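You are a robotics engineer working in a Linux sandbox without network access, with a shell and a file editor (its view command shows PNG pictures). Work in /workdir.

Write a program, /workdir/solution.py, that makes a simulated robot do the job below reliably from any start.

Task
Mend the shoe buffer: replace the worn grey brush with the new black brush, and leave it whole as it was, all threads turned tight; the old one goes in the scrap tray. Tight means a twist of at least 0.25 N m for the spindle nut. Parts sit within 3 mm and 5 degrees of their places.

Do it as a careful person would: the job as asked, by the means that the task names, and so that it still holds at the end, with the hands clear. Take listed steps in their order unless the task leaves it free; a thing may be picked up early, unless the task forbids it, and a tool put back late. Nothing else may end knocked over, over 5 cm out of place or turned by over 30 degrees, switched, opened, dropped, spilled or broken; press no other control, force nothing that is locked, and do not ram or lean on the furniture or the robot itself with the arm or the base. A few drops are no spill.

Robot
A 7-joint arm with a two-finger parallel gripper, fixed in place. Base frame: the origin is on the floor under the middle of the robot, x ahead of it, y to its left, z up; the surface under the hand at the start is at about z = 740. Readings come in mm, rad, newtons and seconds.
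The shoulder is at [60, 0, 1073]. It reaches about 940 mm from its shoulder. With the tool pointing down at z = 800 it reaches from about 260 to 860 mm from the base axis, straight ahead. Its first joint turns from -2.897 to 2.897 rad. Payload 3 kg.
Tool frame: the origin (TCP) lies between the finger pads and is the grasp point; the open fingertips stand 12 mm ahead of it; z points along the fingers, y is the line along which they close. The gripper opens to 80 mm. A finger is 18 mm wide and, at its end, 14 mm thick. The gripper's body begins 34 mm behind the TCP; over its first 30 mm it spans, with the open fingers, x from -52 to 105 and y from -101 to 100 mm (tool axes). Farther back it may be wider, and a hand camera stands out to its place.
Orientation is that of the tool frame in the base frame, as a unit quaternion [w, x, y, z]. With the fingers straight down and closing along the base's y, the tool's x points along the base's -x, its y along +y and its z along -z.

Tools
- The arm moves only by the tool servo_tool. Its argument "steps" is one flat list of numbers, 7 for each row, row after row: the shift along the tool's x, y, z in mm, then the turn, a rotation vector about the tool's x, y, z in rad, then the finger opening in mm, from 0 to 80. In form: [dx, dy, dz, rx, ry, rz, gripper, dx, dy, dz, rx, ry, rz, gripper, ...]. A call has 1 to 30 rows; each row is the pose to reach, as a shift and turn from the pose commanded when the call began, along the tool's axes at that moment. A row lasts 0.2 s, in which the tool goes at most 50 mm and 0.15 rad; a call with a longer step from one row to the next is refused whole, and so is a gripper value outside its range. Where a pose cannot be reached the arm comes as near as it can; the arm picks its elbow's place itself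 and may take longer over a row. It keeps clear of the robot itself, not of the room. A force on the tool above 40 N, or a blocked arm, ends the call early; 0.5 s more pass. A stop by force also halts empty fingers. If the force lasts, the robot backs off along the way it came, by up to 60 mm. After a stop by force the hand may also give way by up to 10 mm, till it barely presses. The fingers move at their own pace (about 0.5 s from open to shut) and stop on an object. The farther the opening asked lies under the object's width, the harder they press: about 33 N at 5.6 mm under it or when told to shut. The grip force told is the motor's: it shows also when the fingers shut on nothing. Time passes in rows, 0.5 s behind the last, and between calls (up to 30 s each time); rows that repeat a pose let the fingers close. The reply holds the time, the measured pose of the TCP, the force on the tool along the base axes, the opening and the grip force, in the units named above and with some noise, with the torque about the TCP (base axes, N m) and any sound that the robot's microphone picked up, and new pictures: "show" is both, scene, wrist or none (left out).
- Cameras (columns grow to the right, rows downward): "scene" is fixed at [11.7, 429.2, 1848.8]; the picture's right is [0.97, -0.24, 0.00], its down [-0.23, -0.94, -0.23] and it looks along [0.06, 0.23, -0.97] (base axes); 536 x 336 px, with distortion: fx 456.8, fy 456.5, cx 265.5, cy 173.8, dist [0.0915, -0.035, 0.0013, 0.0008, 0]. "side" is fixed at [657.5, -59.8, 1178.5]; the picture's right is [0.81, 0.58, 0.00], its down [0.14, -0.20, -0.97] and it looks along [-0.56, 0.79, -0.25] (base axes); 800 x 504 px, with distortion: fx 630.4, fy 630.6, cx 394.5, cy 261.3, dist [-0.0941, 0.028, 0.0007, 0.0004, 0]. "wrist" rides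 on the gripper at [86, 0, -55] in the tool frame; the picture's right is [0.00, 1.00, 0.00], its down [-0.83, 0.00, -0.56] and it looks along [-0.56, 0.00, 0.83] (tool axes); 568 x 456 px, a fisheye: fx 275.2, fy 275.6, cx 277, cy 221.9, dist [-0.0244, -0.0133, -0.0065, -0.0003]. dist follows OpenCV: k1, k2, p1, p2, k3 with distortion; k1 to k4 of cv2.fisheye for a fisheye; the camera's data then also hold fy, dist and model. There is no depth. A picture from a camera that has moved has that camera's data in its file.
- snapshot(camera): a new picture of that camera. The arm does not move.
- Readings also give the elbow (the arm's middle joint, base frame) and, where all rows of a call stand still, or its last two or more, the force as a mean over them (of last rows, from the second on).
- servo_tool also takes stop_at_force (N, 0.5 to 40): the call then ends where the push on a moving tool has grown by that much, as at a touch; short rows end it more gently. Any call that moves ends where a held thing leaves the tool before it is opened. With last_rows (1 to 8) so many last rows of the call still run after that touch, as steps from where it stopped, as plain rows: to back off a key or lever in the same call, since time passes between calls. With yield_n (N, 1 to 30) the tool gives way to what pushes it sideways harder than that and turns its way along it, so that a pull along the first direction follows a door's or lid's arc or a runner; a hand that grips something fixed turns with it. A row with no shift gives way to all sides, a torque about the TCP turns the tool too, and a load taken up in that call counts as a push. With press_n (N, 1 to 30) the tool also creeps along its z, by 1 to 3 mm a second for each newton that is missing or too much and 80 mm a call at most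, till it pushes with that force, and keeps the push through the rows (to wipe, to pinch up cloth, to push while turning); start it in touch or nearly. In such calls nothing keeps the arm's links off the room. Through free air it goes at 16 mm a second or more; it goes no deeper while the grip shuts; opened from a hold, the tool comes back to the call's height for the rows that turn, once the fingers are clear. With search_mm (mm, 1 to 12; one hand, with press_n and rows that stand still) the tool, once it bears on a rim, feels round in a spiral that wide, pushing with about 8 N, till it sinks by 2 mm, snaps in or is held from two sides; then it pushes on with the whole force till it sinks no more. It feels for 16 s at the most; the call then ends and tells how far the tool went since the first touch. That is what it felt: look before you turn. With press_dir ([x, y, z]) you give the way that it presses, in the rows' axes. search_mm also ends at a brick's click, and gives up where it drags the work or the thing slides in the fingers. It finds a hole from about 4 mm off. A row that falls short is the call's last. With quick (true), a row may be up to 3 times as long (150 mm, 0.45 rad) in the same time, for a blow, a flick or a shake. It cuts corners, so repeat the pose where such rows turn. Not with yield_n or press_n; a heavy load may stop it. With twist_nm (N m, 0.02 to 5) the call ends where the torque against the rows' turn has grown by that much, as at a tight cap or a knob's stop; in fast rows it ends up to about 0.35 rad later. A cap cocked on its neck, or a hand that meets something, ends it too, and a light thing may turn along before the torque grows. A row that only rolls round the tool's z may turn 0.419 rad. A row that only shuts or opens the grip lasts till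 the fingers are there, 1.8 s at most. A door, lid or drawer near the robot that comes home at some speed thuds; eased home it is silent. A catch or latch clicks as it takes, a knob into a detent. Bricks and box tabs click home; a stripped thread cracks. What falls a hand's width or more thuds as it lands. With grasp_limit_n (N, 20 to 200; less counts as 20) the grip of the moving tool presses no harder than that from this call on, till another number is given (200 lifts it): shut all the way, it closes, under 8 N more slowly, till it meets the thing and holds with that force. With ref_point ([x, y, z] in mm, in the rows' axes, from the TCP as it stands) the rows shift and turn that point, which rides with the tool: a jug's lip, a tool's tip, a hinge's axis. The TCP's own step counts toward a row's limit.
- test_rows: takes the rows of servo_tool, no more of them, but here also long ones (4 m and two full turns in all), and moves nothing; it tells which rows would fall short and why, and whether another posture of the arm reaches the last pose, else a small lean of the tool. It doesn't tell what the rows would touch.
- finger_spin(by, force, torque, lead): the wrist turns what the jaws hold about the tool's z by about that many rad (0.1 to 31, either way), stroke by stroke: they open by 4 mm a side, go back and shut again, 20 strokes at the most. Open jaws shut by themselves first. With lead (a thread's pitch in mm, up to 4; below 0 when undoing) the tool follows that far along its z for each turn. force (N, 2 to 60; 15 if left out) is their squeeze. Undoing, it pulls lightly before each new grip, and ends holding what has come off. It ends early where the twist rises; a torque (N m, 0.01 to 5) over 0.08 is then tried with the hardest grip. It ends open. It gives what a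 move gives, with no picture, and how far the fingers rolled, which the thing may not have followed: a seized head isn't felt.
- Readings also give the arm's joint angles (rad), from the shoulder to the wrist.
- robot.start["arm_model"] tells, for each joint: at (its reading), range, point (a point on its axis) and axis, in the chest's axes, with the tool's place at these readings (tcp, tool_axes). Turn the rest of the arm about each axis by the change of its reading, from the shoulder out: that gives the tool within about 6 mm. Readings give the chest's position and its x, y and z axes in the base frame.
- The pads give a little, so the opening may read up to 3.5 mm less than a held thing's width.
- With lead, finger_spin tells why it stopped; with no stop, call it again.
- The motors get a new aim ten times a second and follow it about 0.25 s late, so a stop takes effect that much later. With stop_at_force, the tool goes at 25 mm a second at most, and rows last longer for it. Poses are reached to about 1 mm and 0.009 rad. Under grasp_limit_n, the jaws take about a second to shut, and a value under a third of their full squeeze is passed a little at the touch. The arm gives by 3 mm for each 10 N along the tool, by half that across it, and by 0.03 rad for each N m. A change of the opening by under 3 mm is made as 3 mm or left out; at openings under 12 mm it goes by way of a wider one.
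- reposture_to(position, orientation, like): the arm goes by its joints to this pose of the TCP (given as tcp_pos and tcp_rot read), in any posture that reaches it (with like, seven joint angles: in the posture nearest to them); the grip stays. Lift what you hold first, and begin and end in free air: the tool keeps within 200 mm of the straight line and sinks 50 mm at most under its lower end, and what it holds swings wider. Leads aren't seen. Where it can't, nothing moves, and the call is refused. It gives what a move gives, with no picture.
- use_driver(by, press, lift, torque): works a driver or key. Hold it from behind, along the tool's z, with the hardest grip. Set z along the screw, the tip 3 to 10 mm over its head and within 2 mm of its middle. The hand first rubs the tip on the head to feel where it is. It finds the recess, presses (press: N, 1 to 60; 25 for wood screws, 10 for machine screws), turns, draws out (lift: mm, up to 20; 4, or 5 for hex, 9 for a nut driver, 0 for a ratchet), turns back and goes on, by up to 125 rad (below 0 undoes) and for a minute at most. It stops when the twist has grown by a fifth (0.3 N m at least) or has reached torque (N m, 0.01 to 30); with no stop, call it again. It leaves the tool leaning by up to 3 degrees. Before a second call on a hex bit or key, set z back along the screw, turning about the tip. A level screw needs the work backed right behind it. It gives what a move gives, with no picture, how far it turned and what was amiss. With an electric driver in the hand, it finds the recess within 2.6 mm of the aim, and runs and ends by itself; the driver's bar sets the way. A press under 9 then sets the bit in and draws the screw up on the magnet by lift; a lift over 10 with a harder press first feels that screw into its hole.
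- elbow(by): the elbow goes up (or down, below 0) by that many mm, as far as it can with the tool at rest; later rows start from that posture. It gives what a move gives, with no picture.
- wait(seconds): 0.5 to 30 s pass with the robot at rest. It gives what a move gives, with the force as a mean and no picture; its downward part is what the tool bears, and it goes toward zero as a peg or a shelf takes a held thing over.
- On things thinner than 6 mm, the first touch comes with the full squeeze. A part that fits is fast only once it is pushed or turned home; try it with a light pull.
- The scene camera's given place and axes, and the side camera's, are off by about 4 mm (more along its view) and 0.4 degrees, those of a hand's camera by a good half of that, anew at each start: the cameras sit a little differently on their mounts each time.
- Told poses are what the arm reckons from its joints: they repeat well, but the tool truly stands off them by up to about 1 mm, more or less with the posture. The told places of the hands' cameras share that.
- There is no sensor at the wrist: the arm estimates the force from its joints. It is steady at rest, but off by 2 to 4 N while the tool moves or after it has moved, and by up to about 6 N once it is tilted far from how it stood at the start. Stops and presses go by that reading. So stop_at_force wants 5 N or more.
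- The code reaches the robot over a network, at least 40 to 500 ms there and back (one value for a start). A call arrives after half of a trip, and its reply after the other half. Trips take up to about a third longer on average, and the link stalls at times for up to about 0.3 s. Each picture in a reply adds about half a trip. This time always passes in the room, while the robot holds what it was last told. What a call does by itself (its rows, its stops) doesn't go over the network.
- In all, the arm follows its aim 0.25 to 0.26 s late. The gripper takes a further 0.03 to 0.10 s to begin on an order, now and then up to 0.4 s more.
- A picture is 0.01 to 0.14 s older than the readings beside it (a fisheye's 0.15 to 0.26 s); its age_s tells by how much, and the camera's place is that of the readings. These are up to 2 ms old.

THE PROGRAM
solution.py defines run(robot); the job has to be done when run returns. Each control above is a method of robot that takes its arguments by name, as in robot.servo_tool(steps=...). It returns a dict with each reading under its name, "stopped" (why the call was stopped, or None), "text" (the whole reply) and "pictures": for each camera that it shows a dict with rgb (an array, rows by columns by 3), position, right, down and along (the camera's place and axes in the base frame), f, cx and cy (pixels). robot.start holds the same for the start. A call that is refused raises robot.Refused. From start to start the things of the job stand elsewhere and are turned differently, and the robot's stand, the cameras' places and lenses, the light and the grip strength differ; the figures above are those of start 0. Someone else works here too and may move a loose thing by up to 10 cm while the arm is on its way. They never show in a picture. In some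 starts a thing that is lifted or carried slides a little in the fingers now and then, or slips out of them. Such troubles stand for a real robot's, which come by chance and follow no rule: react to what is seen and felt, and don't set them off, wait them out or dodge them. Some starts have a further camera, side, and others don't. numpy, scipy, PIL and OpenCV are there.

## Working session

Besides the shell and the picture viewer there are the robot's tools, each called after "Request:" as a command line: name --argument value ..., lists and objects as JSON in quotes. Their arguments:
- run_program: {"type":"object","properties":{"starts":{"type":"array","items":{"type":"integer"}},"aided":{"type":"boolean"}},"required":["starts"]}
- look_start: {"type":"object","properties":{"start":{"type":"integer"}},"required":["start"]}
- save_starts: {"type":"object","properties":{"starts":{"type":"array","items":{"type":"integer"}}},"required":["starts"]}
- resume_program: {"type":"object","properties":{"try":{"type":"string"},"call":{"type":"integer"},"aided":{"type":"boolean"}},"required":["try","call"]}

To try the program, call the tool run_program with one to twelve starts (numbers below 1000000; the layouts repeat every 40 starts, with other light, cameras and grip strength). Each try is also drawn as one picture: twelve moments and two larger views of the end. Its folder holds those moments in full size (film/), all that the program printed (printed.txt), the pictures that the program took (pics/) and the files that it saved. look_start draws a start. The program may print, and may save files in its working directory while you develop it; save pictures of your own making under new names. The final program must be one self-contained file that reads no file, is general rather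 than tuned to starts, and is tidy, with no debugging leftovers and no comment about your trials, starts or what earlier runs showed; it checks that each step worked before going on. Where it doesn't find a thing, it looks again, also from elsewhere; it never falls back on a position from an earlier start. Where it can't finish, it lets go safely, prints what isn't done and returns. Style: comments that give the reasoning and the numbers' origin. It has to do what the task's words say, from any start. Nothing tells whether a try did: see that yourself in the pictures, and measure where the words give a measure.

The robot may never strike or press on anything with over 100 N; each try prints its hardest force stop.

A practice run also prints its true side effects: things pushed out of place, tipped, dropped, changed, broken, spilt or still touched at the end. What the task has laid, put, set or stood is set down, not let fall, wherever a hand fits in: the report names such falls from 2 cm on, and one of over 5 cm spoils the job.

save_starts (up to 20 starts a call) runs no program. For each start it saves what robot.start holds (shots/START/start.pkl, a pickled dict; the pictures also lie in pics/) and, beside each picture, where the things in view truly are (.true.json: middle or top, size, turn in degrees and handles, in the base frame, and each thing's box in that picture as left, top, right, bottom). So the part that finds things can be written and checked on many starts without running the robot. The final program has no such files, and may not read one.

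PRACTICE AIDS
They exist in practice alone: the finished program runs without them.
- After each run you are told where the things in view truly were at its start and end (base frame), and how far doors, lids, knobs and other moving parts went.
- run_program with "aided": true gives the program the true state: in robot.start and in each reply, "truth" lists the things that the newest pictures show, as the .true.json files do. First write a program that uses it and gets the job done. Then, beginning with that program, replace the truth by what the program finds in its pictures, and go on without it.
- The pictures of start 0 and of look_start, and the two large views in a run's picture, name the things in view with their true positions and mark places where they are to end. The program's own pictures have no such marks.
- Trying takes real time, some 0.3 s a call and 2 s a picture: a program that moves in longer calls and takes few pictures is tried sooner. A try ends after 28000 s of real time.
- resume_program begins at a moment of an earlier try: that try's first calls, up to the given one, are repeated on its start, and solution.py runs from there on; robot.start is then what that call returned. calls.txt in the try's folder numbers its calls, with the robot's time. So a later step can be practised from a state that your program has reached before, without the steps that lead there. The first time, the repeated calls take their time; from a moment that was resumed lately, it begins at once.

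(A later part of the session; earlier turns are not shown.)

```bash
cd /workdir; cat src/d_arm.py; cat src/a_shapes.py
```

```text
# ---------------------------------------------------------------- planning the arm's way

SHOULDER = np.array([60.0, 0.0])
ROBOT = (Thing('shoulder', (Solid((110,), 0, 400),), pose=standing(SHOULDER, TABLE)),
         Thing('camera mast', (Solid((35,), 0, 1100),), pose=standing((-160, 170), TABLE)))
OPEN = 70.0                 # the fingers then pass the widest grip with 12 mm to spare on each side
TRAVEL = TABLE + 205        # grasp point of an empty hand: its fingertips pass 15 mm over the nut
CARRY = TABLE + STUD_TOP + 20   # foot of a carried part
TILTS = (-0.35, 0, TILT / 2, TILT)  # at the table: beyond these the camera or the motor box comes too near it

# Balls (x, y, z, radius in the tool frame) that cover the hand. The fingers feel their way and need no margin.
FINGERS = grid((-6, 6), (-OPEN / 2 - 7, OPEN / 2 + 7), (9, -8), [1])
BODY = np.r_[grid([0], (-OPEN / 2 - 14, OPEN / 2 + 14), [-22], [13]),       # the fingers' roots
             grid((-11, 11), span(91, 26), (-44, -85), [11]),               # their housing
             grid([-42], (-15, 15), (-54, -66), [11]),                      # the motor box
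             [[90, 0, -65, 24], [55, 0, -80, 12], [0, -55, -120, 33]],      # the camera, its arm, the plug
             grid([0], [0], (-130, -170, -207), [52])]                      # the wrist


def bearing(xy):
    """The direction from the shoulder to a place."""
    return np.arctan2(xy[1] - SHOULDER[1], xy[0] - SHOULDER[0])


def hand_pose(xy, z, azimuth, tilt=0.0):
    """The hand with its camera toward azimuth and its fingers leaning that way by tilt."""
    return standing(xy, z, azimuth) @ frame(turn=(0, -tilt, 0)) @ frame(turn=(np.pi, 0, 0))


def home_pose(direction, z=TABLE + 360):
    """The upright hand at an easy reach in that direction, and about the joint angles that go with it."""
    direction = float(np.clip(direction, -1.8, 1.8))        # farther round, the arm comes near the mast
    return hand_pose(SHOULDER + 480 * heading(direction), z, direction + np.pi), [direction, -0.2, 0, 2.2, 0, 1.1, 0]


def azimuth_of(hand):
    return np.arctan2(hand[..., 0, 1], -hand[..., 1, 1])


def tilt_of(hand):
    return np.arctan2(hand[2, 0], -hand[2, 2])


def grip_pose(part, azimuth, tilt):
    """The hand about the part, with the pads' lowest corner 2 mm over its ledge or over what it lies on."""
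    middle = part.middle(part.pose)
    hand = hand_pose(middle, middle[2], azimuth, tilt) @ frame((0, 0, -3.5))
    normal, level = UP, part.lowest(part.pose)
    if part.ledge:
        normal, level = part.pose[:3, 2], part.pose[:3, 2] @ part.pose[:3, 3] + part.ledge
    corners = apply(hand, grid((-9, 9), [0], [12]))     # the pads reach 12 mm ahead and 9 mm to each side
    return frame(normal * max(level + 2 - (corners @ normal).min(), 0)) @ hand


def righting_tilt(axis):
    """The hand's tilt at which a held part stands upright; axis is the part's, in the tool frame."""
    return np.arctan2(axis[0], -axis[2])


def resting_pose(part, grip):
    """The held part on a floor at the origin, as upright as it gets before the hand's body meets that floor."""
    for tilt in np.linspace(righting_tilt(grip[:3, 2]), 0, 90):
        hand = hand_pose((0, 0), 0, 0, tilt)
        pose = hand @ grip
        if (apply(hand, BODY[:, :3])[:, 2] - BODY[:, 3]).min() > part.lowest(pose) + 5:
            break
    return frame(-np.r_[pose[:2, 3], part.lowest(pose)]) @ pose


def blend(start, end, share, long_way=False):
    """The hand part of the way from start to end: it turns about the vertical and leans evenly."""
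    turn = wrap(azimuth_of(end) - azimuth_of(start))
    if long_way:
        turn = turn - np.copysign(2 * np.pi, turn)
    turn = turn[..., None] * UP
    lean = turn_of(frame(turn=-turn) @ end @ inv(start))
    pose = frame(turn=share * turn) @ frame(turn=share * lean) @ start
    pose[..., :3, 3] = (1 - share) * start[..., :3, 3] + share * end[..., :3, 3]
    return pose


def ways(start, goal, height):
    """Two routes that go up to the height, across and down to the goal, turning one way or the other."""
    up, over = (at_height(pose, max(pose[2, 3], height)) for pose in (start, goal))
    return [[up, blend(up, over, 0.5, long_way), over, goal] for long_way in (False, True)]


def steps_between(start, end, shift, turn):
    """Poses from start to end that are no farther apart than shift and turn."""
    count = np.maximum(norm(end[..., :3, 3] - start[..., :3, 3], axis=-1) / shift,
                       norm(turn_of(inv(start) @ end), axis=-1) / turn * 1.1)
    count = max(1, int(np.ceil(count.max())))
    return [blend(start, end, (k + 1) / count) for k in range(count)]


class Arm:
    """Foresees the postures in which the arm follows a path. The robot takes the least joint motion."""

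    def __init__(self, start):
        model, chest = start['arm_model'], np.array(start['chest position'])
        self.rest = np.array(model['at'])
        self.low, self.high = np.array(model['range'], float).T
        self.low[3] = 0.5       # the elbow's offset makes the arm longest here; straighter it gains nothing
        self.points = model['point'] + chest
        self.axes = model['axis'] / norm(model['axis'], axis=1, keepdims=True)
        self.tool = frame(model['tcp'] + chest)
        self.tool[:3, :3] = np.transpose(model['tool_axes'])

    def links(self, joints):
        """For a stack of postures: the tool's pose, and a point on and the direction of each joint's axis."""
        pose = np.tile(np.eye(4), (len(joints), 1, 1))
        points, axes = [], []
        for point, axis, turn in zip(self.points, self.axes, (joints - self.rest).T):
            points.append(apply(pose, point[None])[:, 0])
            axes.append(pose[:, :3, :3] @ axis)
            pose = pose @ frame(point, np.outer(turn, axis)) @ frame(-point)
        return pose @ self.tool, np.stack(points, 1), np.stack(axes, 1)

    def reach(self, joints, goal):
        """Postures near those given that put the tool at the goals, and whether they do."""
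        for _ in range(4):
            tool, points, axes = self.links(joints)
            # 300 mm count as 1 rad.
            miss = np.c_[(goal - tool)[:, :3, 3] / 300, turn_of(goal @ inv(tool))]
            effect = np.dstack([np.cross(axes, tool[:, None, :3, 3] - points) / 300, axes])
            step = effect @ np.linalg.solve(effect.swapaxes(1, 2) @ effect + 1e-3 * np.eye(6), miss[..., None])
            joints = np.clip(joints + np.clip(step[..., 0], -0.4, 0.4), self.low, self.high)
        return joints, norm(miss, axis=1) < 0.01

    def slack(self, joints):
        """How far postures are from a limit. Near zero the sixth joint lines up its neighbours, which then spin."""
        return np.c_[joints - self.low, self.high - joints, 0.15 + np.abs(joints[:, 5])].min(1)

    def balls(self, joints):
        """Middles and radii of balls that cover the forearm from the elbow to the wrist."""
        _, points, axes = self.links(joints)
        elbow, wrist = points[:, 3], points[:, 5]
        middles = [elbow + share * (wrist - elbow) for share in (0, 0.25, 0.5, 0.75, 1)]
        middles += [wrist + side * 80 * axes[:, 5] for side in (-1, 1)]
        return np.stack(middles, 1), np.array([90, 90, 80, 80, 60, 50, 50])

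    def costs(self, joints, routes, hand, obstacles):
        """What each route (a list of tool poses, all as long) costs; infinite where it cannot be gone.

        hand: its balls. Right over the spindle the grips are clear of the stack by their design, but by
        less than the balls can show.
        """
        routes = np.array(routes)
        alive = np.arange(len(routes))
        joints = np.tile(joints, (len(routes), 1))
        motion, slack, room = np.zeros(len(routes)), np.ones(len(routes)), np.full(len(routes), 30.0)
        for leg in range(routes.shape[1] - 1):
            for tool in steps_between(routes[:, leg], routes[:, leg + 1], 60, 0.3):
                tool, before = tool[alive], joints[alive]
                after, reached = self.reach(before, tool)
                joints[alive] = after
                motion[alive] += norm(after - before, axis=1)
                # A route may begin at a joint's limit, as long as it leads away from it.
                free = np.where(self.slack(after) < self.slack(before) - 0.005, self.slack(after), 1)
                slack[alive] = np.minimum(slack[alive], free)
                middles, radii = self.balls(after)
                gap = (middles[..., 2] - radii).min(1) - TABLE
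                middles = np.concatenate([middles, apply(tool, hand[:, :3])], 1)
                radii = np.r_[radii, hand[:, 3]]
                for thing in obstacles:
                    beside = norm(tool[:, :2, 3] - thing.xy, axis=1) > 8
                    gap = np.minimum(gap, np.where(beside, (thing.distance(middles) - radii).min(1), np.inf))
                room[alive] = np.minimum(room[alive], gap)
                alive = alive[reached & (free > 0.05) & (gap > 4)]
                if not len(alive):
                    return np.full(len(routes), np.inf)
        slack = np.minimum(slack, self.slack(joints))
        cost = np.full(len(routes), np.inf)
        cost[alive] = (0.1 * motion + 6 * np.maximum(0.5 - slack, 0) + 3 * (1 - room / 30) ** 2)[alive]
        return cost


# ---------------------------------------------------------------- moving the hand

class Hand:
    """The robot's controls, in poses of the base frame."""

    def __init__(self, robot):
        self.robot = robot
        self.mount = np.eye(4)      # the wrist camera's true pose in its told frame
        self.opening = OPEN
        self.held = None            # the part in the fingers
        self.note(robot.start)

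    def call(self, control, **arguments):
        """Works one of the robot's controls and returns why it was stopped."""
        try:
            return self.note(getattr(self.robot, control)(**arguments))
        except self.robot.Refused as refusal:
            raise Setback(f'{control} was refused: {refusal}') from refusal

    def note(self, reply):
        """Takes over a reply's readings and returns why the call was stopped."""
        w, x, y, z = reply['tcp_rot']
        self.pose = frame(reply['tcp_pos'], Rotation.from_quat([x, y, z, w]).as_rotvec())
        self.joints = np.array(reply['joint angles'])
        self.width = reply['gripper_width']
        self.reply = reply
        if self.held and self.width < GRIPS[0]:
            part, self.held = self.held, None
            part.pose, part.place = standing(self.pose[:2, 3], TABLE), 'lost'
            raise Setback(f'the {part.name} has left the fingers')
        return reply['stopped']

    def rows(self, poses):
        steps = inv(self.pose) @ np.array(poses)
        return np.c_[steps[:, :3, 3], turn_of(steps), np.full(len(steps), self.opening)].ravel().tolist()

    def follow(self, poses, **options):
        """Runs through poses that are a row apart. Returns why it was stopped, or None."""
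        while poses:
            # The rows of a call give their turn from its start, which must stay under half a turn.
            turned = norm(turn_of(inv(self.pose) @ np.array(poses[:29])), axis=1) > 2.8
            count = turned.argmax() if turned.any() else len(turned)
            rows, poses = self.rows(poses[:count] + [poses[count - 1]]), poses[count:]
            stopped = self.call('servo_tool', steps=rows, **options)
            if 'out of reach' in self.reply['text']:
                raise Setback('the arm fell short of a pose')
            if stopped:
                return stopped
        return None

    def travel(self, *poses, step=35):
        """Goes through free air by way of these poses."""
        rows, last = [], self.pose
        for pose in poses:
            if np.abs(pose - last).max() > 1e-3:
                rows += steps_between(last, pose, step, 0.13)
            last = pose
        stopped = self.follow(rows)
        if stopped:
            raise Setback(stopped)

    def settle(self, pose, within):
        """A move ends up to 1 mm off its aim, by chance; it is repeated till it ends within that many mm."""
        for _ in range(5):
            miss = inv(pose) @ self.pose
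            if norm((self.pose - pose)[:3, 3] * (1, 1, 0.5)) < within and norm(turn_of(miss)) < 0.015 * within:
                break
            self.travel(pose, step=15)

    def feel(self, pose, step, force):
        """Goes to the pose by step a row, unless it meets that force first. Returns whether it did."""
        return bool(self.follow(steps_between(self.pose, pose, step, 0.03), stop_at_force=force))

    def stand(self, rows=1, **options):
        self.call('servo_tool', steps=self.rows([self.pose] * rows), **options)

    def press_down(self, force, **options):
        self.stand(3, press_n=force, press_dir=(-self.pose[2, :3]).tolist(), **options)

    def open(self):
        self.held, self.opening = None, OPEN
        self.stand(3)

    def shut(self, squeeze):
        self.opening = 0.0
        self.stand(4, grasp_limit_n=squeeze)

    def spin(self, **arguments):
        stopped = self.call('finger_spin', **arguments)
        self.opening = min(self.width, OPEN)
        return stopped or ''

    def look(self):
        """A wrist picture, taken after a row at rest since the picture is a quarter second old."""
        self.stand(show='wrist')
        return Picture(self.reply['pictures']['wrist'], self.mount, self.pose, self.width)

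    def look_from_above(self):
        return Picture(self.robot.snapshot(camera='scene')['pictures']['scene'])

    def reposture(self, pose, like):
        x, y, z, w = Rotation.from_matrix(pose[:3, :3]).as_quat().tolist()
        self.call('reposture_to', position=pose[:3, 3].tolist(), orientation=[w, x, y, z], like=like)


"""Mends the shoe buffer: takes the stack off its spindle, scraps the worn brush, builds the stack up again.

Lengths are in mm and angles in rad. A pose is a 4 x 4 matrix in the base frame unless its name says otherwise.
A thing's own frame lies in the middle of its foot, with z up.
"""
from contextlib import suppress
from copy import copy
from dataclasses import dataclass, replace
from itertools import chain, dropwhile

import cv2
import numpy as np
from numpy.linalg import inv, norm
from scipy.optimize import least_squares
from scipy.spatial import ConvexHull
from scipy.spatial.transform import Rotation

TABLE = 740.0
QUARTER = np.pi / 2
ROUND = np.radians(np.arange(0, 360, 15))
UP = np.array([0.0, 0.0, 1.0])


class Setback(Exception):
    """A step went wrong, but may be tried again."""


class Stuck(Exception):
    """The job cannot be finished."""


# ---------------------------------------------------------------- poses

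def frame(place=(0, 0, 0), turn=(0, 0, 0)):
    """A pose from a place and a rotation vector, or a stack of poses from stacks of them."""
    place, turn = np.broadcast_arrays(np.array(place, float), np.array(turn, float))
    pose = np.tile(np.eye(4), place.shape[:-1] + (1, 1))
    pose[..., :3, :3] = Rotation.from_rotvec(turn.copy()).as_matrix()
    pose[..., :3, 3] = place
    return pose


def turn_of(pose):
    return Rotation.from_matrix(pose[..., :3, :3]).as_rotvec()


def standing(xy, z, yaw=0.0):
    return frame((xy[0], xy[1], z), (0, 0, yaw))


def at_height(pose, z):
    return frame((0, 0, z - pose[2, 3])) @ pose


def apply(pose, points):
    """Points through one pose, or through a stack of poses."""
    return points @ np.swapaxes(pose[..., :3, :3], -1, -2) + pose[..., None, :3, 3]


def heading(azimuth):
    return np.array([np.cos(azimuth), np.sin(azimuth)])


def yaw_of(pose):
    return np.arctan2(pose[1, 0] - pose[0, 1], pose[0, 0] + pose[1, 1])


def lean_of(pose):
    return np.arccos(np.clip(pose[2, 2], -1, 1))


def wrap(angle, period=2 * np.pi):
    return (angle + period / 2) % period - period / 2


def grid(*axes):
    return np.stack(np.meshgrid(*axes, indexing='ij'), -1).reshape(-1, len(axes)).astype(float)


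def span(half, step):
    return np.arange(-half, half + step / 2, step)


# ---------------------------------------------------------------- shapes

@dataclass(frozen=True)
class Solid:
    """An upright cylinder (half: its radius) or box (half: its two half widths) from low to high."""
    half: tuple
    low: float
    high: float
    rims: str = ''      # the rims that show as clean edges in a picture: 't'op, 'b'ottom
    wall: float = 0.0   # the thickness of its wall, if it is hollow

    def distance(self, points):
        if len(self.half) == 1:
            out = np.hypot(points[..., 0], points[..., 1]) - self.half[0]
        else:
            beyond = np.abs(points[..., :2]) - self.half
            out = norm(np.maximum(beyond, 0), axis=-1) + np.minimum(beyond.max(-1), 0)
        if self.wall:
            out = np.maximum(out, -out - self.wall)
        over = np.maximum(points[..., 2] - self.high, self.low - points[..., 2])
        return np.hypot(np.maximum(out, 0), np.maximum(over, 0)) + np.minimum(np.maximum(out, over), 0)

    def hides(self, points, eye, skin=0.15):
        """Whether the solid, less a thin skin so that its own rims stay visible, is between points and eye."""
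        ray = eye - points + 1e-9
        ends = [(np.array([[self.low + skin], [self.high - skin]]) - points[:, 2]) / ray[:, 2]]
        sides = np.array([[-1], [1]])
        if len(self.half) == 1:
            a, b = (ray[:, :2] ** 2).sum(1), (ray[:, :2] * points[:, :2]).sum(1)
            c = (points[:, :2] ** 2).sum(1) - (self.half[0] - skin) ** 2
            ends.append((sides * np.sqrt(np.maximum(b * b - a * c, 0)) - b) / a)
        else:
            ends += [(sides * (self.half[k] - skin) - points[:, k]) / ray[:, k] for k in (0, 1)]
        ends = np.sort(ends, axis=1)
        return np.maximum(ends[:, 0].max(0), 0) < np.minimum(ends[:, 1].min(0), 1)


def loop(half, z):
    """Points round a level circle or rectangle, and the direction of the line at each."""
    if len(half) == 1:
        angle = np.linspace(0, 2 * np.pi, 64 if half[0] > 10 else 24, endpoint=False)
        along = np.c_[-np.sin(angle), np.cos(angle)]
        flat = half[0] * np.c_[np.cos(angle), np.sin(angle)]
    else:
        out = np.repeat([[1, 0], [0, 1], [-1, 0], [0, -1]], 12, axis=0)
        along = np.c_[-out[:, 1], out[:, 0]]
        # The corners are left out: they are rounded or blurred.
        flat = (out + along * np.tile(np.linspace(-0.78, 0.78, 12), 4)[:, None]) * half
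    return np.c_[flat, np.full(len(flat), z)], np.c_[along, np.zeros(len(flat))]


@dataclass(eq=False)
class Thing:
    name: str
    solids: tuple
    rings: tuple = ()       # its look from above: (colour, inner radius, outer radius, height)
    hole: tuple = ()        # half size of the opening in its top
    seat: float = 0.0       # height of its foot over the table when it is on the spindle
    ledge: float = 0.0      # for a part too wide for the fingers: the height of its hub's foot
    tilt: float = 0.0       # lean of a hand that can take it along the spindle
    soft: float = 0.0       # for a part that gives in the grip: the opening at which it begins to
    squeeze: float = 200.0  # N: the limit of the grip; 200 is none
    two_faced: bool = False  # whether it is the same upside down
    pose: np.ndarray = None
    place: str = 'table'    # upright on it; or 'spindle', 'tray', 'hand', 'lost', or 'astray' anywhere else

    @property
    def xy(self):
        return self.pose[:2, 3]

    @property
    def height(self):
        return np.ceil(max(solid.high for solid in self.solids))

    @property
    def radius(self):
        return max(norm(solid.half) for solid in self.solids)

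    def middle(self, pose):
        """The middle of the piece that the fingers take."""
        return pose[:3, 3] + pose[:3, 2] * (self.ledge + self.height) / 2

    def lowest(self, pose):
        """The height of a round thing's lowest point."""
        return pose[2, 3] + min(z * pose[2, 2] - solid.half[0] * norm(pose[2, :2])
                                for solid in self.solids for z in (solid.low, solid.high))

    def outline(self, eye):
        """The points of its edges that are seen from the eye (in its frame), and the edges' directions."""
        loops = [loop(solid.half, solid.high if rim == 't' else solid.low)
                 for solid in self.solids for rim in solid.rims]
        if self.hole:
            loops.append(loop(self.hole, self.height))
        points, along = (np.concatenate(part) for part in zip(*loops))
        seen = ~np.any([solid.hides(points, eye) for solid in self.solids], axis=0)
        return points[seen], along[seen]

    def distance(self, points):
        local = apply(inv(self.pose), points)
        return np.min([solid.distance(local) for solid in self.solids], axis=0)
```

```bash
cd /workdir; cat src/b_vision.py
```

```text
# ---------------------------------------------------------------- pictures

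# Colours as ranges of log G, log R/G and log B/G, each less the table's in the same picture: that takes
# out exposure and colour cast. The brightness ranges are wide since the hand shades what it comes near.
COLOURS = {
    'table': ((-0.9, 0.45), (-0.07, 0.06), (-0.06, 0.07)),
    'yellow': ((-1.1, 0.5), (0.05, 0.6), (-3.0, -0.65)),
    'cream': ((-0.7, 0.5), (0.07, 0.3), (-0.5, -0.13)),
    'steel': ((-0.9, 0.5), (0.055, 0.25), (-0.25, 0.0)),
    'brown': ((-2.2, -0.4), (0.25, 1.0), (-0.6, -0.03)),
    'blue': ((-2.0, -0.2), (-1.5, -0.12), (0.22, 1.2)),
    'orange': ((-1.4, 0.1), (0.25, 0.75), (-1.0, -0.28)),
    'black': ((-3.0, -0.95), (-0.1, 0.35), (-0.3, 0.15)),
    'grey': ((-0.95, -0.05), (0.1, 0.35), (-0.35, -0.06)),
    'red': ((-2.2, -0.5), (0.5, 1.5), (-0.25, 0.2)),
    'green': ((-1.2, 0.3), (-1.5, -0.25), (-1.2, -0.28)),
}
COLOUR_BLUR = np.array([0.08, 0.015, 0.015])


def camera_pose(shot):
    pose = np.eye(4)
    pose[:3] = np.c_[shot['right'], shot['down'], shot['along'], shot['position']]
    return pose


def sample(image, pixels):
    shape = pixels.shape[:-1] + image.shape[2:]
    if not pixels.size:     # seen from some sides, a thing shows none of its edges
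        return np.zeros(shape)
    flat = pixels.reshape(-1, pixels.shape[-2], 2).astype(np.float32)
    return cv2.remap(image, flat, None, cv2.INTER_LINEAR, borderMode=cv2.BORDER_CONSTANT).reshape(shape)


class Picture:
    def __init__(self, shot, mount=np.eye(4), tool=None, opening=80.0):
        """mount: how the camera truly sits in its told frame. tool: the hand's pose, for a wrist picture."""
        self.lens, self.tool, self.opening = shot, tool, opening
        self.pose = camera_pose(shot) @ mount
        self.rgb = cv2.GaussianBlur(shot['rgb'].astype(np.float32), (0, 0), 0.6)
        self.usable = np.ones(self.rgb.shape[:2], np.float32)
        if tool is not None:
            self._mask_hand()
        self.tint, self.likenesses = None, {}

    def remounted(self, change):
        other = copy(self)
        other.pose = self.pose @ change
        return other

    def _mask_hand(self):
        """Leaves out the fisheye's dark corners, the gripper's body and the fingers."""
        rows, columns = np.indices(self.usable.shape)
        self.usable[np.hypot(columns - self.lens['cx'], rows - self.lens['cy']) > 1.01 * self.lens['f']] = 0
        body = self.project(apply(self.tool, grid([23], span(130, 10), [-33])))
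        shapes = [np.r_[body, body[::-1] + (0, 500)]]
        for side in (-1, 1):
            for box in (grid((-10, 10), side * (self.opening / 2 + np.array([-0.5, 16])), (-10, 13)),
                        grid((-13, 13), side * (self.opening / 2 + np.array([5, 30])), (-36, -8))):
                shapes.append(cv2.convexHull(self.project(apply(self.tool, box)).astype(np.float32)))
        for shape in shapes:
            cv2.fillPoly(self.usable, [shape.round().astype(np.int32)], 0)

    def pixels(self, points):
        """Pixels of points that are given in the camera's frame."""
        k = self.lens['dist']
        x, y, z = np.moveaxis(points, -1, 0)
        if self.lens['model'] == 'fisheye':
            off = np.hypot(x, y) + 1e-9
            angle = np.arctan2(off, z)
            scale = angle * np.polyval([*k[3::-1], 1], np.minimum(angle, 1.3) ** 2) / off
            u, v = x * scale, y * scale
        else:
            x, y = x / np.maximum(z, 1), y / np.maximum(z, 1)
            r2 = np.minimum(x * x + y * y, 1)
            scale = np.polyval([k[4], k[1], k[0], 1], r2)
            u = x * scale + 2 * k[2] * x * y + k[3] * (r2 + 2 * x * x)
            v = y * scale + k[2] * (r2 + 2 * y * y) + 2 * k[3] * x * y
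        return np.stack([self.lens['f'] * u + self.lens['cx'], self.lens['fy'] * v + self.lens['cy']], -1)

    def project(self, points):
        return self.pixels(apply(inv(self.pose), points))

    def likeness(self, colour):
        """For each pixel, 0 to 1: how well it has that colour."""
        if self.tint is None:
            level = np.log(self.rgb + 8)
            tint = level - level[..., 1:2]
            tint[..., 1], tint[..., 0] = tint[..., 0], level[..., 1]
            # The table is the largest pale blue area: take the bluer half of the bright, pale pixels.
            pale = tint[(self.usable > 0) & (tint[..., 0] > 4.6) & (np.abs(tint[..., 1:]).max(-1) < 0.35)]
            blueness = pale[:, 2] - pale[:, 1]
            self.tint = tint - np.median(pale[blueness > np.percentile(blueness, 85) - 0.08], axis=0)
        if colour not in self.likenesses:
            low, high = np.array(COLOURS[colour]).T
            inside = np.minimum(self.tint - low, high - self.tint) / COLOUR_BLUR
            self.likenesses[colour] = np.clip(0.5 + inside / 4, 0, 1).prod(-1).astype(np.float32) * self.usable
        return self.likenesses[colour]

    def normals(self, in_camera, points, along):
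        """Pixels of outline points, and the unit vectors across the outline there."""
        at = self.pixels(apply(in_camera, points))
        step = self.pixels(apply(in_camera, points + along)) - at
        return at, step[..., ::-1] * (1, -1) / (norm(step, axis=-1, keepdims=True) + 1e-9)

    def contrast(self, at, across):
        """0 to 1: how clear a step in colour lies across these pixels. A step of 10 % counts half."""
        one, other = sample(self.rgb, at + across), sample(self.rgb, at - across)
        step = norm(one - other, axis=-1) / (norm(one + other, axis=-1) / 2 + 30)
        return step / (step + 0.1) * (sample(self.usable, at) > 0.99)

    def edges(self, in_camera, thing, reach):
        """Pairs the thing's outline with the nearest clear edges within reach (pixels)."""
        points, along = thing.outline(inv(in_camera)[:3, 3])
        at, across = self.normals(in_camera, points, along)
        offsets = span(reach + 1, 0.5)
        line = at[:, None] + offsets[:, None] * across[:, None]
        aside = across[:, None, ::-1] * (1, -1)
        profile = sum(sample(self.rgb, line + k * aside) for k in (-1, 0, 1))
        slope = norm(profile[:, 2:] - profile[:, :-2], axis=-1)
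        before, here, after = slope[:, :-2], slope[:, 1:-1], slope[:, 2:]
        merit = here * (here >= before) * (here > after) * np.exp(-(offsets[2:-2] / reach) ** 2)
        best = (np.arange(len(at)), merit.argmax(1))
        peak = 0.25 * (before - after)[best] / np.minimum((before - 2 * here + after)[best], -1e-6)
        found = at + (offsets[2:-2][best[1]] + np.clip(peak, -0.5, 0.5))[:, None] * across
        usable = sample(self.usable, at[None])[0] > 0.99
        weight = self.contrast(found[None], across[None])[0] * (merit[best] > 0)
        return points[usable], found[usable], across[usable], weight[usable]


def align(pictures, thing, views_of, spread, reaches=(4, 3, 2, 1.5, 1.5)):
    """Fits numbers so that the thing's outline lies on the pictures' edges.

    views_of(numbers) gives the thing's pose in each camera's frame; spread is how far each number is
    expected to be from zero. Returns the numbers and the share of the outline that lies on an edge.
    """
    spread = np.array(spread, float)
    numbers = np.zeros(len(spread))
    for reach in reaches:
        pairs = [picture.edges(pose, thing, reach) for picture, pose in zip(pictures, views_of(numbers))]
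        weight = np.concatenate([pair[3] for pair in pairs])

        def misses(values):
            return np.concatenate([((picture.pixels(apply(pose, points)) - found) * across).sum(1)
                                   for picture, pose, (points, found, across, _)
                                   in zip(pictures, views_of(values), pairs)])

        for _ in range(3):
            miss = misses(numbers)
            slopes = np.array([misses(numbers + step) - miss for step in np.diag(spread * 1e-3)]).T * 1e3
            trust = weight / (1 + (miss / (0.3 * reach)) ** 2)      # far pairs are likely other edges
            numbers -= spread * np.linalg.solve(slopes.T * trust @ slopes + np.eye(len(spread)),
                                                slopes.T * trust @ miss + numbers / spread)
    on_edge = (np.abs(misses(numbers)) < 1.0) & (weight > 0.3)
    return numbers, on_edge.sum() / max(len(on_edge), 40)


def merits(pictures, thing, poses, expected=0.0):
    """For poses so near each other that the same edges show: how well the outline lies on the pictures' edges.

    Points with less than the expected contrast count against a pose, so that more outline is no gain by itself.
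    """
    merit = 0
    for picture in pictures:
        in_camera = inv(picture.pose) @ poses
        outline = thing.outline(inv(in_camera[len(poses) // 2])[:3, 3])
        merit = merit + (picture.contrast(*picture.normals(in_camera, *outline)) - expected).sum(1)
    return merit


def best_pose(pictures, thing, poses):
    return poses[merits(pictures, thing, poses).argmax()]


def best_yaw(pictures, thing, pose, period=QUARTER):
    poses = pose @ frame(turn=np.outer(span(period / 2, 0.025), UP))
    merit = [merits(pictures, thing, near) for near in np.array_split(poses, len(poses) // 5)]
    return poses[np.concatenate(merit).argmax()]


def fit(pictures, thing, pose, spread):
    """Refines a pose; spread is for the shifts along and the turns about the thing's own axes."""
    top = frame((0, 0, thing.height))

    def moved(numbers):
        return pose @ top @ frame(numbers[:3], numbers[3:]) @ inv(top)

    numbers, share = align(pictures, thing, lambda numbers: [inv(p.pose) @ moved(numbers) for p in pictures], spread)
    return moved(numbers), share
```

```bash
cd /workdir; cat src/c_things.py
```

```text
# ---------------------------------------------------------------- the things
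# Sizes were measured in wrist pictures. A rim's size is that of the edge that shows, which lies
# a few tenths inside the part's rounded rim.

SQUARE_HOLE = (6.2, 6.2)    # on a square spindle of 12 mm: room for about 2 degrees either way
SQUARE_TOP = 153.0          # over the table: where the square ends and the threaded stud begins
STUD_TOP = 172.0
TRAY_FLOOR = 4.0
PITCH = 1.25                # the stud is M8
TILT = np.pi / 4
GRIPS = (22, 50)            # the grips are 31 to 45 wide and the disc's gives by 6; the bare spindle has 17 at most

BASE = (Solid((69.6, 54.7), 0, 5, 't'), Solid((47,), 5, 50), Solid((11,), 50, STUD_TOP))
WHOLE_BUFFER = Thing(
    'buffer',
    BASE[:2] + (Solid((50,), 62, 86), Solid((43.9,), 116.2, 133.4, 'tb'), Solid((18,), 134, 146),
                Solid((22.7,), 146, 156), Solid((18.3,), 156, 173.7, 't')),
    (('yellow', 6, 16, 170), ('cream', 29, 41, 132), ('red', 48, 62, 5)), hole=(4.35,))


def make_brush(name, colour):
    """The bristles are ragged, so only the wooden hub and its flange serve as edges."""
    return Thing(name, (Solid((50,), 0, 22), Solid((27.9,), 22, 23.8, 't'), Solid((17.8,), 24, 37.7, 't')),
                 (('orange', 10, 25, 29), (colour, 34, 45, 22)), SQUARE_HOLE,
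                 seat=62, ledge=24, tilt=TILT)


def make_stack():
    """The parts above the brush, from the top down.

    An upright hand meets the stud with its body before it reaches the spacer or the brush, so these
    two need a leaning hand. The slanting pads of such a hand flick the light spacer sideways if it
    slips, so it gets the gentlest grip that the robot has.
    """
    return (Thing('spindle nut', (Solid((12,), 0, 4.2, 'b'), Solid((18.3,), 4.2, 17.7, 'tb')),
                  (('yellow', 6, 16, 11),), (4.35,), seat=156),
            Thing('clamp plate', (Solid((22.9,), 0.3, 9.5, 'tb'),), (('steel', 10, 20, 10),), SQUARE_HOLE,
                  seat=146, two_faced=True),
            Thing('polishing disc', (Solid((43.9,), 0.2, 17.4, 'tb'), Solid((17.8,), 18, 29.5, 'tb')),
                  (('brown', 0, 16, 26), ('cream', 27, 41, 16)), SQUARE_HOLE, seat=116, ledge=18, soft=35),
            Thing('spindle spacer', (Solid((15.8,), 0.2, 15.6, 'tb'),), (('blue', 8, 15, 11),), SQUARE_HOLE,
                  seat=100, tilt=TILT, squeeze=20, two_faced=True))


def make_tray():
    return Thing('scrap tray', (Solid((67.5, 65), 0, 24, wall=3),), (('green', 55, 70, 18),), (65, 62.5))


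# ---------------------------------------------------------------- finding them

def sightings(picture, thing, centre, half, floor=TABLE, ground='table'):
    """The three places within half of centre that best have the thing's colours: (score 0 to 1, xy).

    ground is the colour that must lie around it; that tells the parts from their pictures on the leaflet.
    """
    step = 3.0
    rings = thing.rings + (((ground, thing.radius + 8, thing.radius + 18, 0),) if ground else ())
    kernel = span(step * np.ceil(max(ring[2] for ring in rings) / step), step)
    radius = np.hypot(kernel[:, None], kernel)
    offsets = span(half + kernel[-1], step)
    cells = centre + grid(offsets, offsets).reshape(len(offsets), -1, 2)
    score = 1.0
    for colour, inner, outer, height in rings:
        ring = ((radius >= inner) & (radius <= outer)).astype(np.float32)
        pixels = picture.project(np.dstack([cells, np.full(cells.shape[:2], floor + height)]))
        alike, seen = (cv2.filter2D(sample(layer, pixels), -1, ring / ring.sum())
                       for layer in (picture.likeness(colour), picture.usable))
        score = score * np.maximum(alike, 0) / np.maximum(seen, 0.6)
    score = score ** (1 / len(rings)) * (np.abs(cells - centre).max(-1) <= half)
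    found = []
    for _ in range(3):
        peak = np.unravel_index(score.argmax(), score.shape)
        found.append((score[peak], cells[peak]))
        score[norm(cells - cells[peak], axis=-1) < 40] = 0
    return found


def coverage(picture, colour, pose, ring):
    """How much of a ring of a thing in that pose has the colour, from 0 to 1."""
    _, inner, outer, height = ring
    points = apply(pose, loop(((inner + outer) / 2,), height)[0])
    return sample(picture.likeness(colour), picture.project(points)).mean()


def shifted(pose, half, step):
    return frame(grid(span(half, step), span(half, step), [0])) @ pose


def locate(picture, thing, centre, half, floor=TABLE, ground='table'):
    """The pose of a thing that stands on the floor given, within half of centre, or None."""
    for score, xy in sightings(picture, thing, centre, half, floor, ground):
        if score < 0.45:
            break
        # Colours place it to about 10 mm; the outline does the rest.
        pose = standing(xy, floor)
        for reach, step in ((0, 1), (12, 1.5), (3, 0.75)):
            pose = best_yaw([picture], thing, best_pose([picture], thing, shifted(pose, reach, step)), np.pi)
        pose, share = fit([picture], thing, pose, (2, 2, 0.5, 0.003, 0.003, 0.1))
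        # Glare or shade can hide a third of the outline. Right where the thing is expected, less is proof enough.
        if share > (0.5 if norm(pose[:2, 3] - centre) < 6 else 0.7):
            return pose
    return None


def locate_on_spindle(picture, thing, spindle, height=None):
    """The pose of a part that is on the spindle, or None.

    Unless its height over the table is given, all from its seat up are tried. That needs the slanting
    view of an upright hand; a leaning hand looks straight down and can't tell heights apart.
    """
    rims = replace(thing, hole=())      # the spindle hides the hole
    heights = np.arange(thing.seat - 2, STUD_TOP + 2, 0.75) if height is None else [height]
    pose = best_pose([picture], rims, np.concatenate([shifted(frame(z * UP) @ spindle, 1, 1) for z in heights]))
    pose, share = fit([picture], rims, pose, (0.3, 0.3, 1 if height is None else 0.1, 0.002, 0.002, 0.001))
    colour = min(coverage(picture, ring[0], pose, ring) for ring in thing.rings)
    return pose if share > 0.45 and colour > 0.2 else None


def tumbled(pictures, thing, centre):
    """The five likeliest poses of a part that lies near centre in any way and at any height."""
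    colour, _, size, height = thing.rings[0]
    # The middle of its first colour is where the lines of sight to that colour, well blurred, cross.
    cells = grid(centre[0] + span(60, 2), centre[1] + span(60, 2), TABLE + np.arange(4, 200, 2)).reshape(61, -1, 3)
    alike = np.prod([sample(cv2.GaussianBlur(picture.likeness(colour), (0, 0), size), picture.project(cells))
                     for picture in pictures], axis=0)
    near = frame(cells.reshape(-1, 3)[alike.argmax()] + grid(span(4.5, 1.5), span(4.5, 1.5), span(8, 2)))
    # Its axis is tried in directions 15 degrees apart; only the nut is of use with it pointing down.
    guesses = []
    for lean in ROUND[:7 if thing.ledge or thing.two_faced else 13]:
        for toward in np.linspace(0, 2 * np.pi, 1 + int(23 * np.sin(lean)), endpoint=False):
            poses = near @ frame(turn=lean * np.r_[heading(toward), 0]) @ frame(-height * UP)
            merit = merits(pictures, thing, poses, expected=0.4)
            guesses.append((merit.max(), poses[merit.argmax()]))
    return [pose for _, pose in sorted(guesses, key=lambda guess: -guess[0])[:5]]


def locate_astray(pictures, thing, centre, spindle):
    """The pose of a part that has fallen near centre, from two pictures of that place; or None."""
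    rims = replace(thing, hole=())
    guesses = [locate(pictures[0], thing, centre, 60), *tumbled(pictures, rims, centre)]
    if norm(centre - spindle[:2, 3]) < 60:
        guesses.append(locate_on_spindle(pictures[0], thing, spindle))
    fits = [fit(pictures, rims, pose, (2, 2, 2, 0.05, 0.05, 0.001)) for pose in guesses if pose is not None]
    ring = thing.rings[0]

    def possible(pose):
        # Away from the buffer, the highest thing to lie on is a brush's hub.
        supported = thing.lowest(pose) < TABLE + 45 or norm((pose - spindle)[:2, 3]) < 60
        coloured = all(coverage(picture, ring[0], pose, ring) > 0.2 for picture in pictures)
        return supported and coloured and thing.lowest(pose) > TABLE - 4

    def merit(pose):
        # An upturned nut also fits as an upright one that is sunk into the table.
        return merits(pictures, rims, pose[None], expected=0.4)[0] - 3 * max(TABLE - thing.lowest(pose), 0)

    poses = [pose for pose, share in fits if share > 0.62 and possible(pose)]
    return best_yaw(pictures, thing, max(poses, key=merit)) if poses else None


def locate_held(picture, thing, expected):
    """The pose of the part in the fingers, or None.

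    The pads keep it between them, so it can only have slid along them, swung about the line between
    them, or rolled about its own axis.
    """
    tool = picture.tool
    if picture.opening < thing.soft:
        # A squashed part looks like a whole one seen through a lens that is stretched between the fingers.
        stretch = tool @ np.diag([1, thing.soft / picture.opening, 1, 1]) @ inv(tool)
        picture = picture.remounted(inv(picture.pose) @ stretch @ picture.pose)
    fits = []
    for shift, swing, lean in ((3, 0.0, 0.002), (12, 0.45, 0.03)):
        slides = grid(span(shift, 1), span(2, 1), span(shift, 1), [0], span(swing, 0.075), [0])
        slides = slides[(slides[:, 1] == 0) | (swing == 0)]
        pose = best_pose([picture], thing, tool @ frame(slides[:, :3], slides[:, 3:]) @ inv(tool) @ expected)
        fits.append(fit([picture], thing, best_yaw([picture], thing, pose), (2, 2, 1, lean, lean, 0.1)))
    # The wide search has more ways to match by chance, so it must be clearly better.
    pose, share = fits[1] if fits[1][1] > fits[0][1] + 0.08 else fits[0]
    return pose if share > 0.5 else None


def in_tray(tray, brush):
    """Whether a brush in that pose lies flat in a tray in that pose, which leaves it 12 to 15 mm each way."""
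    return lean_of(brush) < 0.08 and np.abs((inv(tray) @ brush)[:3, 3]).max() < 20


def locate_leaflet(pictures, buffer):
    """The leaflet that stands behind the buffer, as a box whose top is its face (414 x 302 mm, 60 degrees steep)."""
    face = frame(turn=(np.radians(60), 0, 0)) @ frame((0, 151, 0))
    # Its lower part is not table; the bands before its foot and beside its lower edges are.
    across, up = np.linspace(-197, 197, 12), np.linspace(-141, -40, 4)
    inside = np.r_[grid(across, (-141, -100), [0]), grid((-197, 197), up, [0])]
    outside = np.r_[grid(across, (-161, -175), [0]), grid((-217, 217), up, [0])]
    pose = buffer @ frame((0, 180, 0))
    for x, y, yaw in ((span(400, 20), span(120, 10), span(0.6, 0.075)),
                      (span(20, 4), span(12, 3), span(0.075, 0.015))):
        steps = grid(x, y, [0], [0], [0], yaw)
        poses = pose @ frame(steps[:, :3], steps[:, 3:])
        merit = 0
        for picture in pictures:
            table = picture.likeness('table')
            one, other = (picture.project(apply(poses @ face, points)) for points in (inside, outside))
            merit = merit + (sample(picture.usable - table, one) * sample(table, other)).mean(1)
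        pose = poses[merit.argmax()]
    # 8 mm more all round allow for the error of this fit.
    return Thing('leaflet', (Solid((215, 159), -150, 8),), pose=pose @ face)


def bare_spots(pictures, centre):
    """Places round the centre where some picture shows nothing but table within 75 mm."""
    spots = centre + grid(span(480, 30), span(480, 30))
    patch = np.concatenate([loop((radius,), TABLE)[0][::4] for radius in (25, 50, 75)])
    points = patch + np.c_[spots, np.zeros(len(spots))][:, None]
    bare = np.max([sample(picture.likeness('table'), picture.project(points)) for picture in pictures], axis=0)
    return spots[bare.min(1) > 0.5]


def calibrate(pictures, buffer):
    """Fits the buffer's pose and the wrist camera's true mount to pictures taken round the buffer.

    The told mount is off by up to 6 mm, and the holes leave a tenth of that. As the hand turns over the
    spindle, an error of the mount goes round with it and one of the buffer's place does not.
    Returns both poses and the share of the outline that then lies on edges.
    """
    # A first guess: where the round parts seem to be in each picture alone, split into the two errors.
    stack = Thing('stack', WHOLE_BUFFER.solids[1:], hole=WHOLE_BUFFER.hole)
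    cube = frame(grid(span(12, 1.5), span(12, 1.5), span(9, 1.5))) @ buffer
    seeming = np.concatenate([(best_pose([picture], stack, cube) - buffer)[:3, 3] for picture in pictures])
    effect = np.concatenate([np.c_[np.eye(3, 2), -picture.pose[:3, :3]] for picture in pictures])
    errors = least_squares(lambda errors: effect @ errors - seeming, np.zeros(5), loss='soft_l1').x
    buffer, mount = frame((*errors[:2], 0)) @ buffer, frame(errors[2:])
    for reaches in ((5, 4, 3, 2), (3, 2, 1.5, 1.5)):
        views = [picture.remounted(mount) for picture in pictures]
        buffer = best_yaw(views, WHOLE_BUFFER, buffer, np.pi)

        def views_of(numbers):
            return [inv(view.pose @ frame(numbers[4:7], numbers[7:])) @ buffer @ frame(numbers[:3], numbers[3] * UP)
                    for view in views]

        found, share = align(views, WHOLE_BUFFER, views_of, (3, 3, 1, 0.03, 3, 3, 3, 0.006, 0.006, 0.006), reaches)
        buffer, mount = buffer @ frame(found[:3], found[3] * UP), mount @ frame(found[4:7], found[7:])
    return buffer, mount, share
```

```bash
cd /workdir; cat dev/flip2.py; cat dev/flip.py; tail -60 solution.py | cut -c1-160; ls runs | tail -20
```

```text
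def truth_of(job, part):
    return next((t for t in job.hand.reply.get('truth', []) if t['name'] == part.name), None)
def turn_over(job, part, tilt, z):
    spots = job.parking(replace(job.fresh, pose=None))
    for first in range(0, len(spots), 8):
        targets = [hand_pose(xy, TABLE + z, az, tilt) @ job.grip for xy in spots[first:first + 8] for az in ROUND]
        best = job.carry(targets)
        if best is not None: break
    else: print('no way'); return None
    job.hand.look(); t = truth_of(job, part); print('  turned', t and (t['centre'], t['tilt']), job.hand.width)
    job.hand.feel(targets[best] @ inv(job.grip), 8, TOUCH)
    job.hand.look(); t = truth_of(job, part); print('  down', t and (t['centre'], t['tilt']), job.hand.pose[:3, 3], job.hand.width)
    xy = job.hand.pose[:2, 3]
    job.hand.held = None; job.hand.opening = 80; job.hand.stand(8); job.hand.look(); job.rise()
    p = job.look_at(xy); t = truth_of(job, part); print('  lies', t and (t['centre'], t['tilt']))
    if t is None:
        belly = Thing('belly', (Solid((part.radius,), 12, part.height, 't'),), ((part.rings[1][0], 30, 42, part.height),), SQUARE_HOLE)
        c = sightings(p, belly, xy, 200)[0]; print('  belly', c)
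        job.go(*(hand_pose(c[1], TRAVEL, a) for a in ROUND)); p = job.hand.look()
        pose = standing(c[1], TABLE)
        for reach, step in ((12, 1.5), (3, 0.75)): pose = best_yaw([p], belly, best_pose([p], belly, shifted(pose, reach, step)))
        pose, share = fit([p], belly, pose, (2, 2, .5, .003, .003, .1)); print('  belly', pose[:3, 3], share)
        t = dict(centre=pose[:3, 3], tilt=180)
    return t
def belly_of(job, part, xy):
    p = job.look_at(xy)
    belly = Thing('belly', (Solid((part.radius,), 12, part.height, 't'),), ((part.rings[1][0], 30, 42, part.height),), SQUARE_HOLE)
    c = sightings(p, belly, xy, 200)[0]; print('  belly', c)
    job.go(*(hand_pose(c[1], TRAVEL, a) for a in ROUND)); p = job.hand.look()
    pose = standing(c[1], TABLE)
    for reach, step in ((12, 1.5), (3, 0.75)): pose = best_yaw([p], belly, best_pose([p], belly, shifted(pose, reach, step)))
    pose, share = fit([p], belly, pose, (2, 2, .5, .003, .003, .1)); print('  belly', pose[:3, 3], share)
    return pose[:2, 3]
def chord(job, part, xy, r, mid, tilt=TILT, end=(-1.25, 100)):
    h = job.hand
    part.pose, part.place = standing(xy, TABLE), 'astray'
    d = np.sqrt(r * r - 37.5 ** 2) + 9 * np.cos(tilt) + 12 * np.sin(tilt)
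    holds = [hand_pose(xy - d * heading(a), TABLE + mid + 2, a, tilt) for a in ROUND]
    routes = [w for hold in holds for w in ways(h.pose, hold, TRAVEL)]
    best = job.cheapest(routes, part); route = routes[best]
    h.opening = 80; h.travel(*route[:3]); h.travel(frame(45 * UP) @ route[3]); h.look(); h.feel(route[3], 3, TOUCH); h.settle(route[3], 1); h.look()
    h.shut(200); h.look(); t = truth_of(job, part); print('  shut', h.width, t and (t['centre'], t['tilt']))
    if h.width < 40: job.rise(); return
    job.grip = inv(h.pose) @ standing(xy, TABLE + part.height) @ frame(turn=(np.pi, 0, 0)); h.held = part; part.place = 'hand'
    h.travel(frame(30 * UP) @ h.pose, step=8); h.look(); t = truth_of(job, part); print('  lifted', h.width, t and (t['centre'], t['tilt']))
    job.rise(); h.look()
    t = turn_over(job, part, *end)
def experiment(job):
    job.hand.held = None; job.hand.opening = OPEN
    job.worn.place = 'tray'; job.worn.pose = standing(job.tray.xy, 744)
    part = job.stack[2]; part.place = 'astray'
    chord(job, part, belly_of(job, part, np.array([520., 470])), 44, 21)
    raise Stuck('end of the experiment')

def truth_of(job, part):
    return next((t for t in job.hand.reply.get('truth', []) if t['name'] == part.name), None)
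def turn_over(job, part, tilt, z):
    spots = job.parking(replace(job.fresh, pose=None))
    for first in range(0, len(spots), 8):
        targets = [hand_pose(xy, TABLE + z, az, tilt) @ job.grip for xy in spots[first:first + 8] for az in ROUND]
        best = job.carry(targets)
        if best is not None: break
    else: print('no way'); return None
    job.hand.look(); t = truth_of(job, part); print('  turned', t and (t['centre'], t['tilt']), job.hand.width)
    job.hand.feel(targets[best] @ inv(job.grip), 8, TOUCH)
    job.hand.look(); t = truth_of(job, part); print('  down', t and (t['centre'], t['tilt']), job.hand.pose[:3, 3], job.hand.width)
    xy = job.hand.pose[:2, 3]
    job.hand.held = None; job.hand.opening = 80; job.hand.stand(8); job.hand.look(); job.rise()
    p = job.look_at(xy); t = truth_of(job, part); print('  lies', t and (t['centre'], t['tilt']))
    if t is None:
        belly = Thing('belly', (Solid((part.radius,), 12, part.height, 't'),), ((part.rings[1][0], 30, 42, part.height),), SQUARE_HOLE)
        c = sightings(p, belly, xy, 200)[0]; print('  belly', c)
        job.go(*(hand_pose(c[1], TRAVEL, a) for a in ROUND)); p = job.hand.look()
        pose = standing(c[1], TABLE)
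        for reach, step in ((12, 1.5), (3, 0.75)): pose = best_yaw([p], belly, best_pose([p], belly, shifted(pose, reach, step)))
        pose, share = fit([p], belly, pose, (2, 2, .5, .003, .003, .1)); print('  belly', pose[:3, 3], share)
        t = dict(centre=pose[:3, 3], tilt=180)
    return t
def experiment(job):
    h = job.hand
    job.worn.place = 'tray'; job.worn.pose = standing(job.tray.xy, 744)
    for part, r, mid in ((job.stack[2], 44, 21), (job.fresh, 50, 27)):
      try:
        print(part.name); keep = part.tilt; part.tilt = TILT
        plan = job.best_grip(part, grid(ROUND, [TILT], [0])); h.travel(*plan[2][:3]); job.close_in(part, *plan[:2]); h.shut(200)
        job.grip = inv(h.pose) @ part.pose; h.held = part; part.place = 'hand'; job.rise()
        t = turn_over(job, part, -1.75, 135) or turn_over(job, part, -1.55, 125)
        xy = np.array(t['centre'][:2]); part.pose, part.place = standing(xy, TABLE), 'astray'
        try: job.examine(replace(part), xy)
        except Exception as e: print(repr(e))
        if t['tilt'] < 150: continue
        d = np.sqrt(r * r - 37.5 ** 2) + 15
        holds = [hand_pose(xy - d * heading(a), TABLE + mid + 2, a, TILT) for a in ROUND]
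        routes = [w for hold in holds for w in ways(h.pose, hold, TRAVEL)]
        best = job.cheapest(routes, part); route = routes[best]
        h.opening = 80; h.travel(*route[:3]); h.travel(frame(45 * UP) @ route[3]); h.look(); h.feel(route[3], 3, TOUCH); h.settle(route[3], 1); h.look()
        h.shut(200); h.look(); t = truth_of(job, part); print('  shut', h.width, t and (t['centre'], t['tilt']))
        if h.width < 40: job.rise(); continue
        job.grip = inv(h.pose) @ standing(xy, TABLE + part.height) @ frame(turn=(np.pi, 0, 0)); h.held = part; part.place = 'hand'
        h.travel(frame(30 * UP) @ h.pose, step=8); h.look(); t = truth_of(job, part); print('  lifted', h.width, t and (t['centre'], t['tilt']))
        job.rise()
        t = turn_over(job, part, -1.25, 95)
        part.pose, part.place = standing(t['centre'][:2], TABLE), 'table'
      except Setback as e: print('Setback', e); job.rise()
    raise Stuck('end of the experiment')
_run = run
def run(robot):
    out = open('trace.txt', 'w'); log = []; state = dict(n=0, truth={}, job=None); t00 = time.process_time()
    def say(*a): print(*a, file=out); out.flush()
    def callers():
        f = sys._getframe(2); names = []
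        while f:
            if f.f_code.co_name not in ('call', 'run', 'work', 'step', 'follow', 'stand', 'wrapped', '<module>', '<genexpr>') and f.f_globals is globals(): name
            f = f.f_back
        return '.'.join(names[::-1])
    def strip(r):
        r = dict(r); r['pictures'] = {k: {a: b for a, b in p.items() if a != 'rgb'} for k, p in r.get('pictures', {}).items()}; return r
    class Proxy:
        start = robot.start; Refused = robot.Refused
        def __getattr__(s, name):
            def call(**kw):
                r = getattr(robot, name)(**kw); state['n'] += 1; who = callers()
                job = state['job']
                log.append((state['n'], who, strip(r), job and dict(mount=job.hand.mount, grip=job.grip, held=job.hand.held and job.hand.held.name, base=job.bas
                for t in r.get('truth', []): state['truth'][t['name']] = (state['n'], t)
                if 'tcp_pos' in r:
                    w, x, y, z = r['tcp_rot']; P = frame(r['tcp_pos'], Rotation.from_quat([x, y, z, w]).as_rotvec())
                    extra = r['text'].split('chest axes')[1].split('\n', 1)[1:]
                    extra = ' '.join(l for l in ''.join(extra).split('\n') if l and not l.startswith('mean force') and 'picture' not in l)
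                    say(f"{state['n']:3d} {r['clock']:5.1f} {who}", P[:3, 3], 'az %.0f t %.1f' % (np.degrees(azimuth_of(P)), np.degrees(tilt_of(P))), 'F', np.ar
                return r
            return call
    def err(thing, pose):
        n, t = state['truth'].get(thing.name, state['truth'].get('scrap') if 'tray' in thing.name else None) or (None, None)
        if n != state['n'] or 'centre' not in t: return ''
        return f"err {apply(pose, np.array([[0, 0, thing.height / 2]]))[0] - t['centre']} yaw {wrap(np.degrees(yaw_of(pose)) - t['yaw'], 90):.1f} true tilt {t['
    def trace(name):
        f = globals()[name]
        def wrapped(picture, thing, *a, **k):
            pose = f(picture, thing, *a, **k)
            if pose is None: say('      ', name, thing.name, None)
            else: say('      ', name, thing.name, pose[:3, 3], 'lean %.1f' % np.degrees(lean_of(pose)), 'share %.2f' % fit([picture], thing, pose, [.1, .1, .1, 
            return pose
        globals()[name] = wrapped
    for name in ('locate', 'locate_on_spindle', 'locate_held'): trace(name)
    cal = globals()['calibrate']
    def wrapped(*a):
        b, m, s = cal(*a); say('       calibrate', b[:3, 3], 'yaw %.1f' % np.degrees(yaw_of(b)), m[:3, 3], 'share %.2f' % s, err(make_stack()[0], b @ frame((0, 
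    globals()['calibrate'] = wrapped
    costs = Arm.costs
    def wrapped(*a):
        t = time.process_time(); c = costs(*a); say('       plan', len(c), 'feasible', np.isfinite(c).sum(), 'best %.2f' % c.min(), '%.1fs' % (time.process_time
    Arm.costs = wrapped
    init = Job.__init__
    def wrapped(self, r): init(self, r); state['job'] = self
    Job.__init__ = wrapped
    sinit = Setback.__init__
    Setback.__init__ = lambda self, *a: (say('  SETBACK', *a), Exception.__init__(self, *a))[1]
    try:
        _run(Proxy())
    except Exception:
        say(traceback.format_exc()); print(traceback.format_exc()[-600:])
    finally:
        say('cpu %.0f s' % (time.process_time() - t00))
        pickle.dump(dict(start=strip(robot.start), log=log), open('log.pkl', 'wb'))
026_start1040
026_start1041
026_start1042
026_start1043
026_start1046
027_start1033
027_start1036
027_start1039
027_start1041
027_start1042
027_start1043
027_start20
027_start21
027_start30
027_start31
027_start4
027_start5
028_start20
029_start20
030_start20
```

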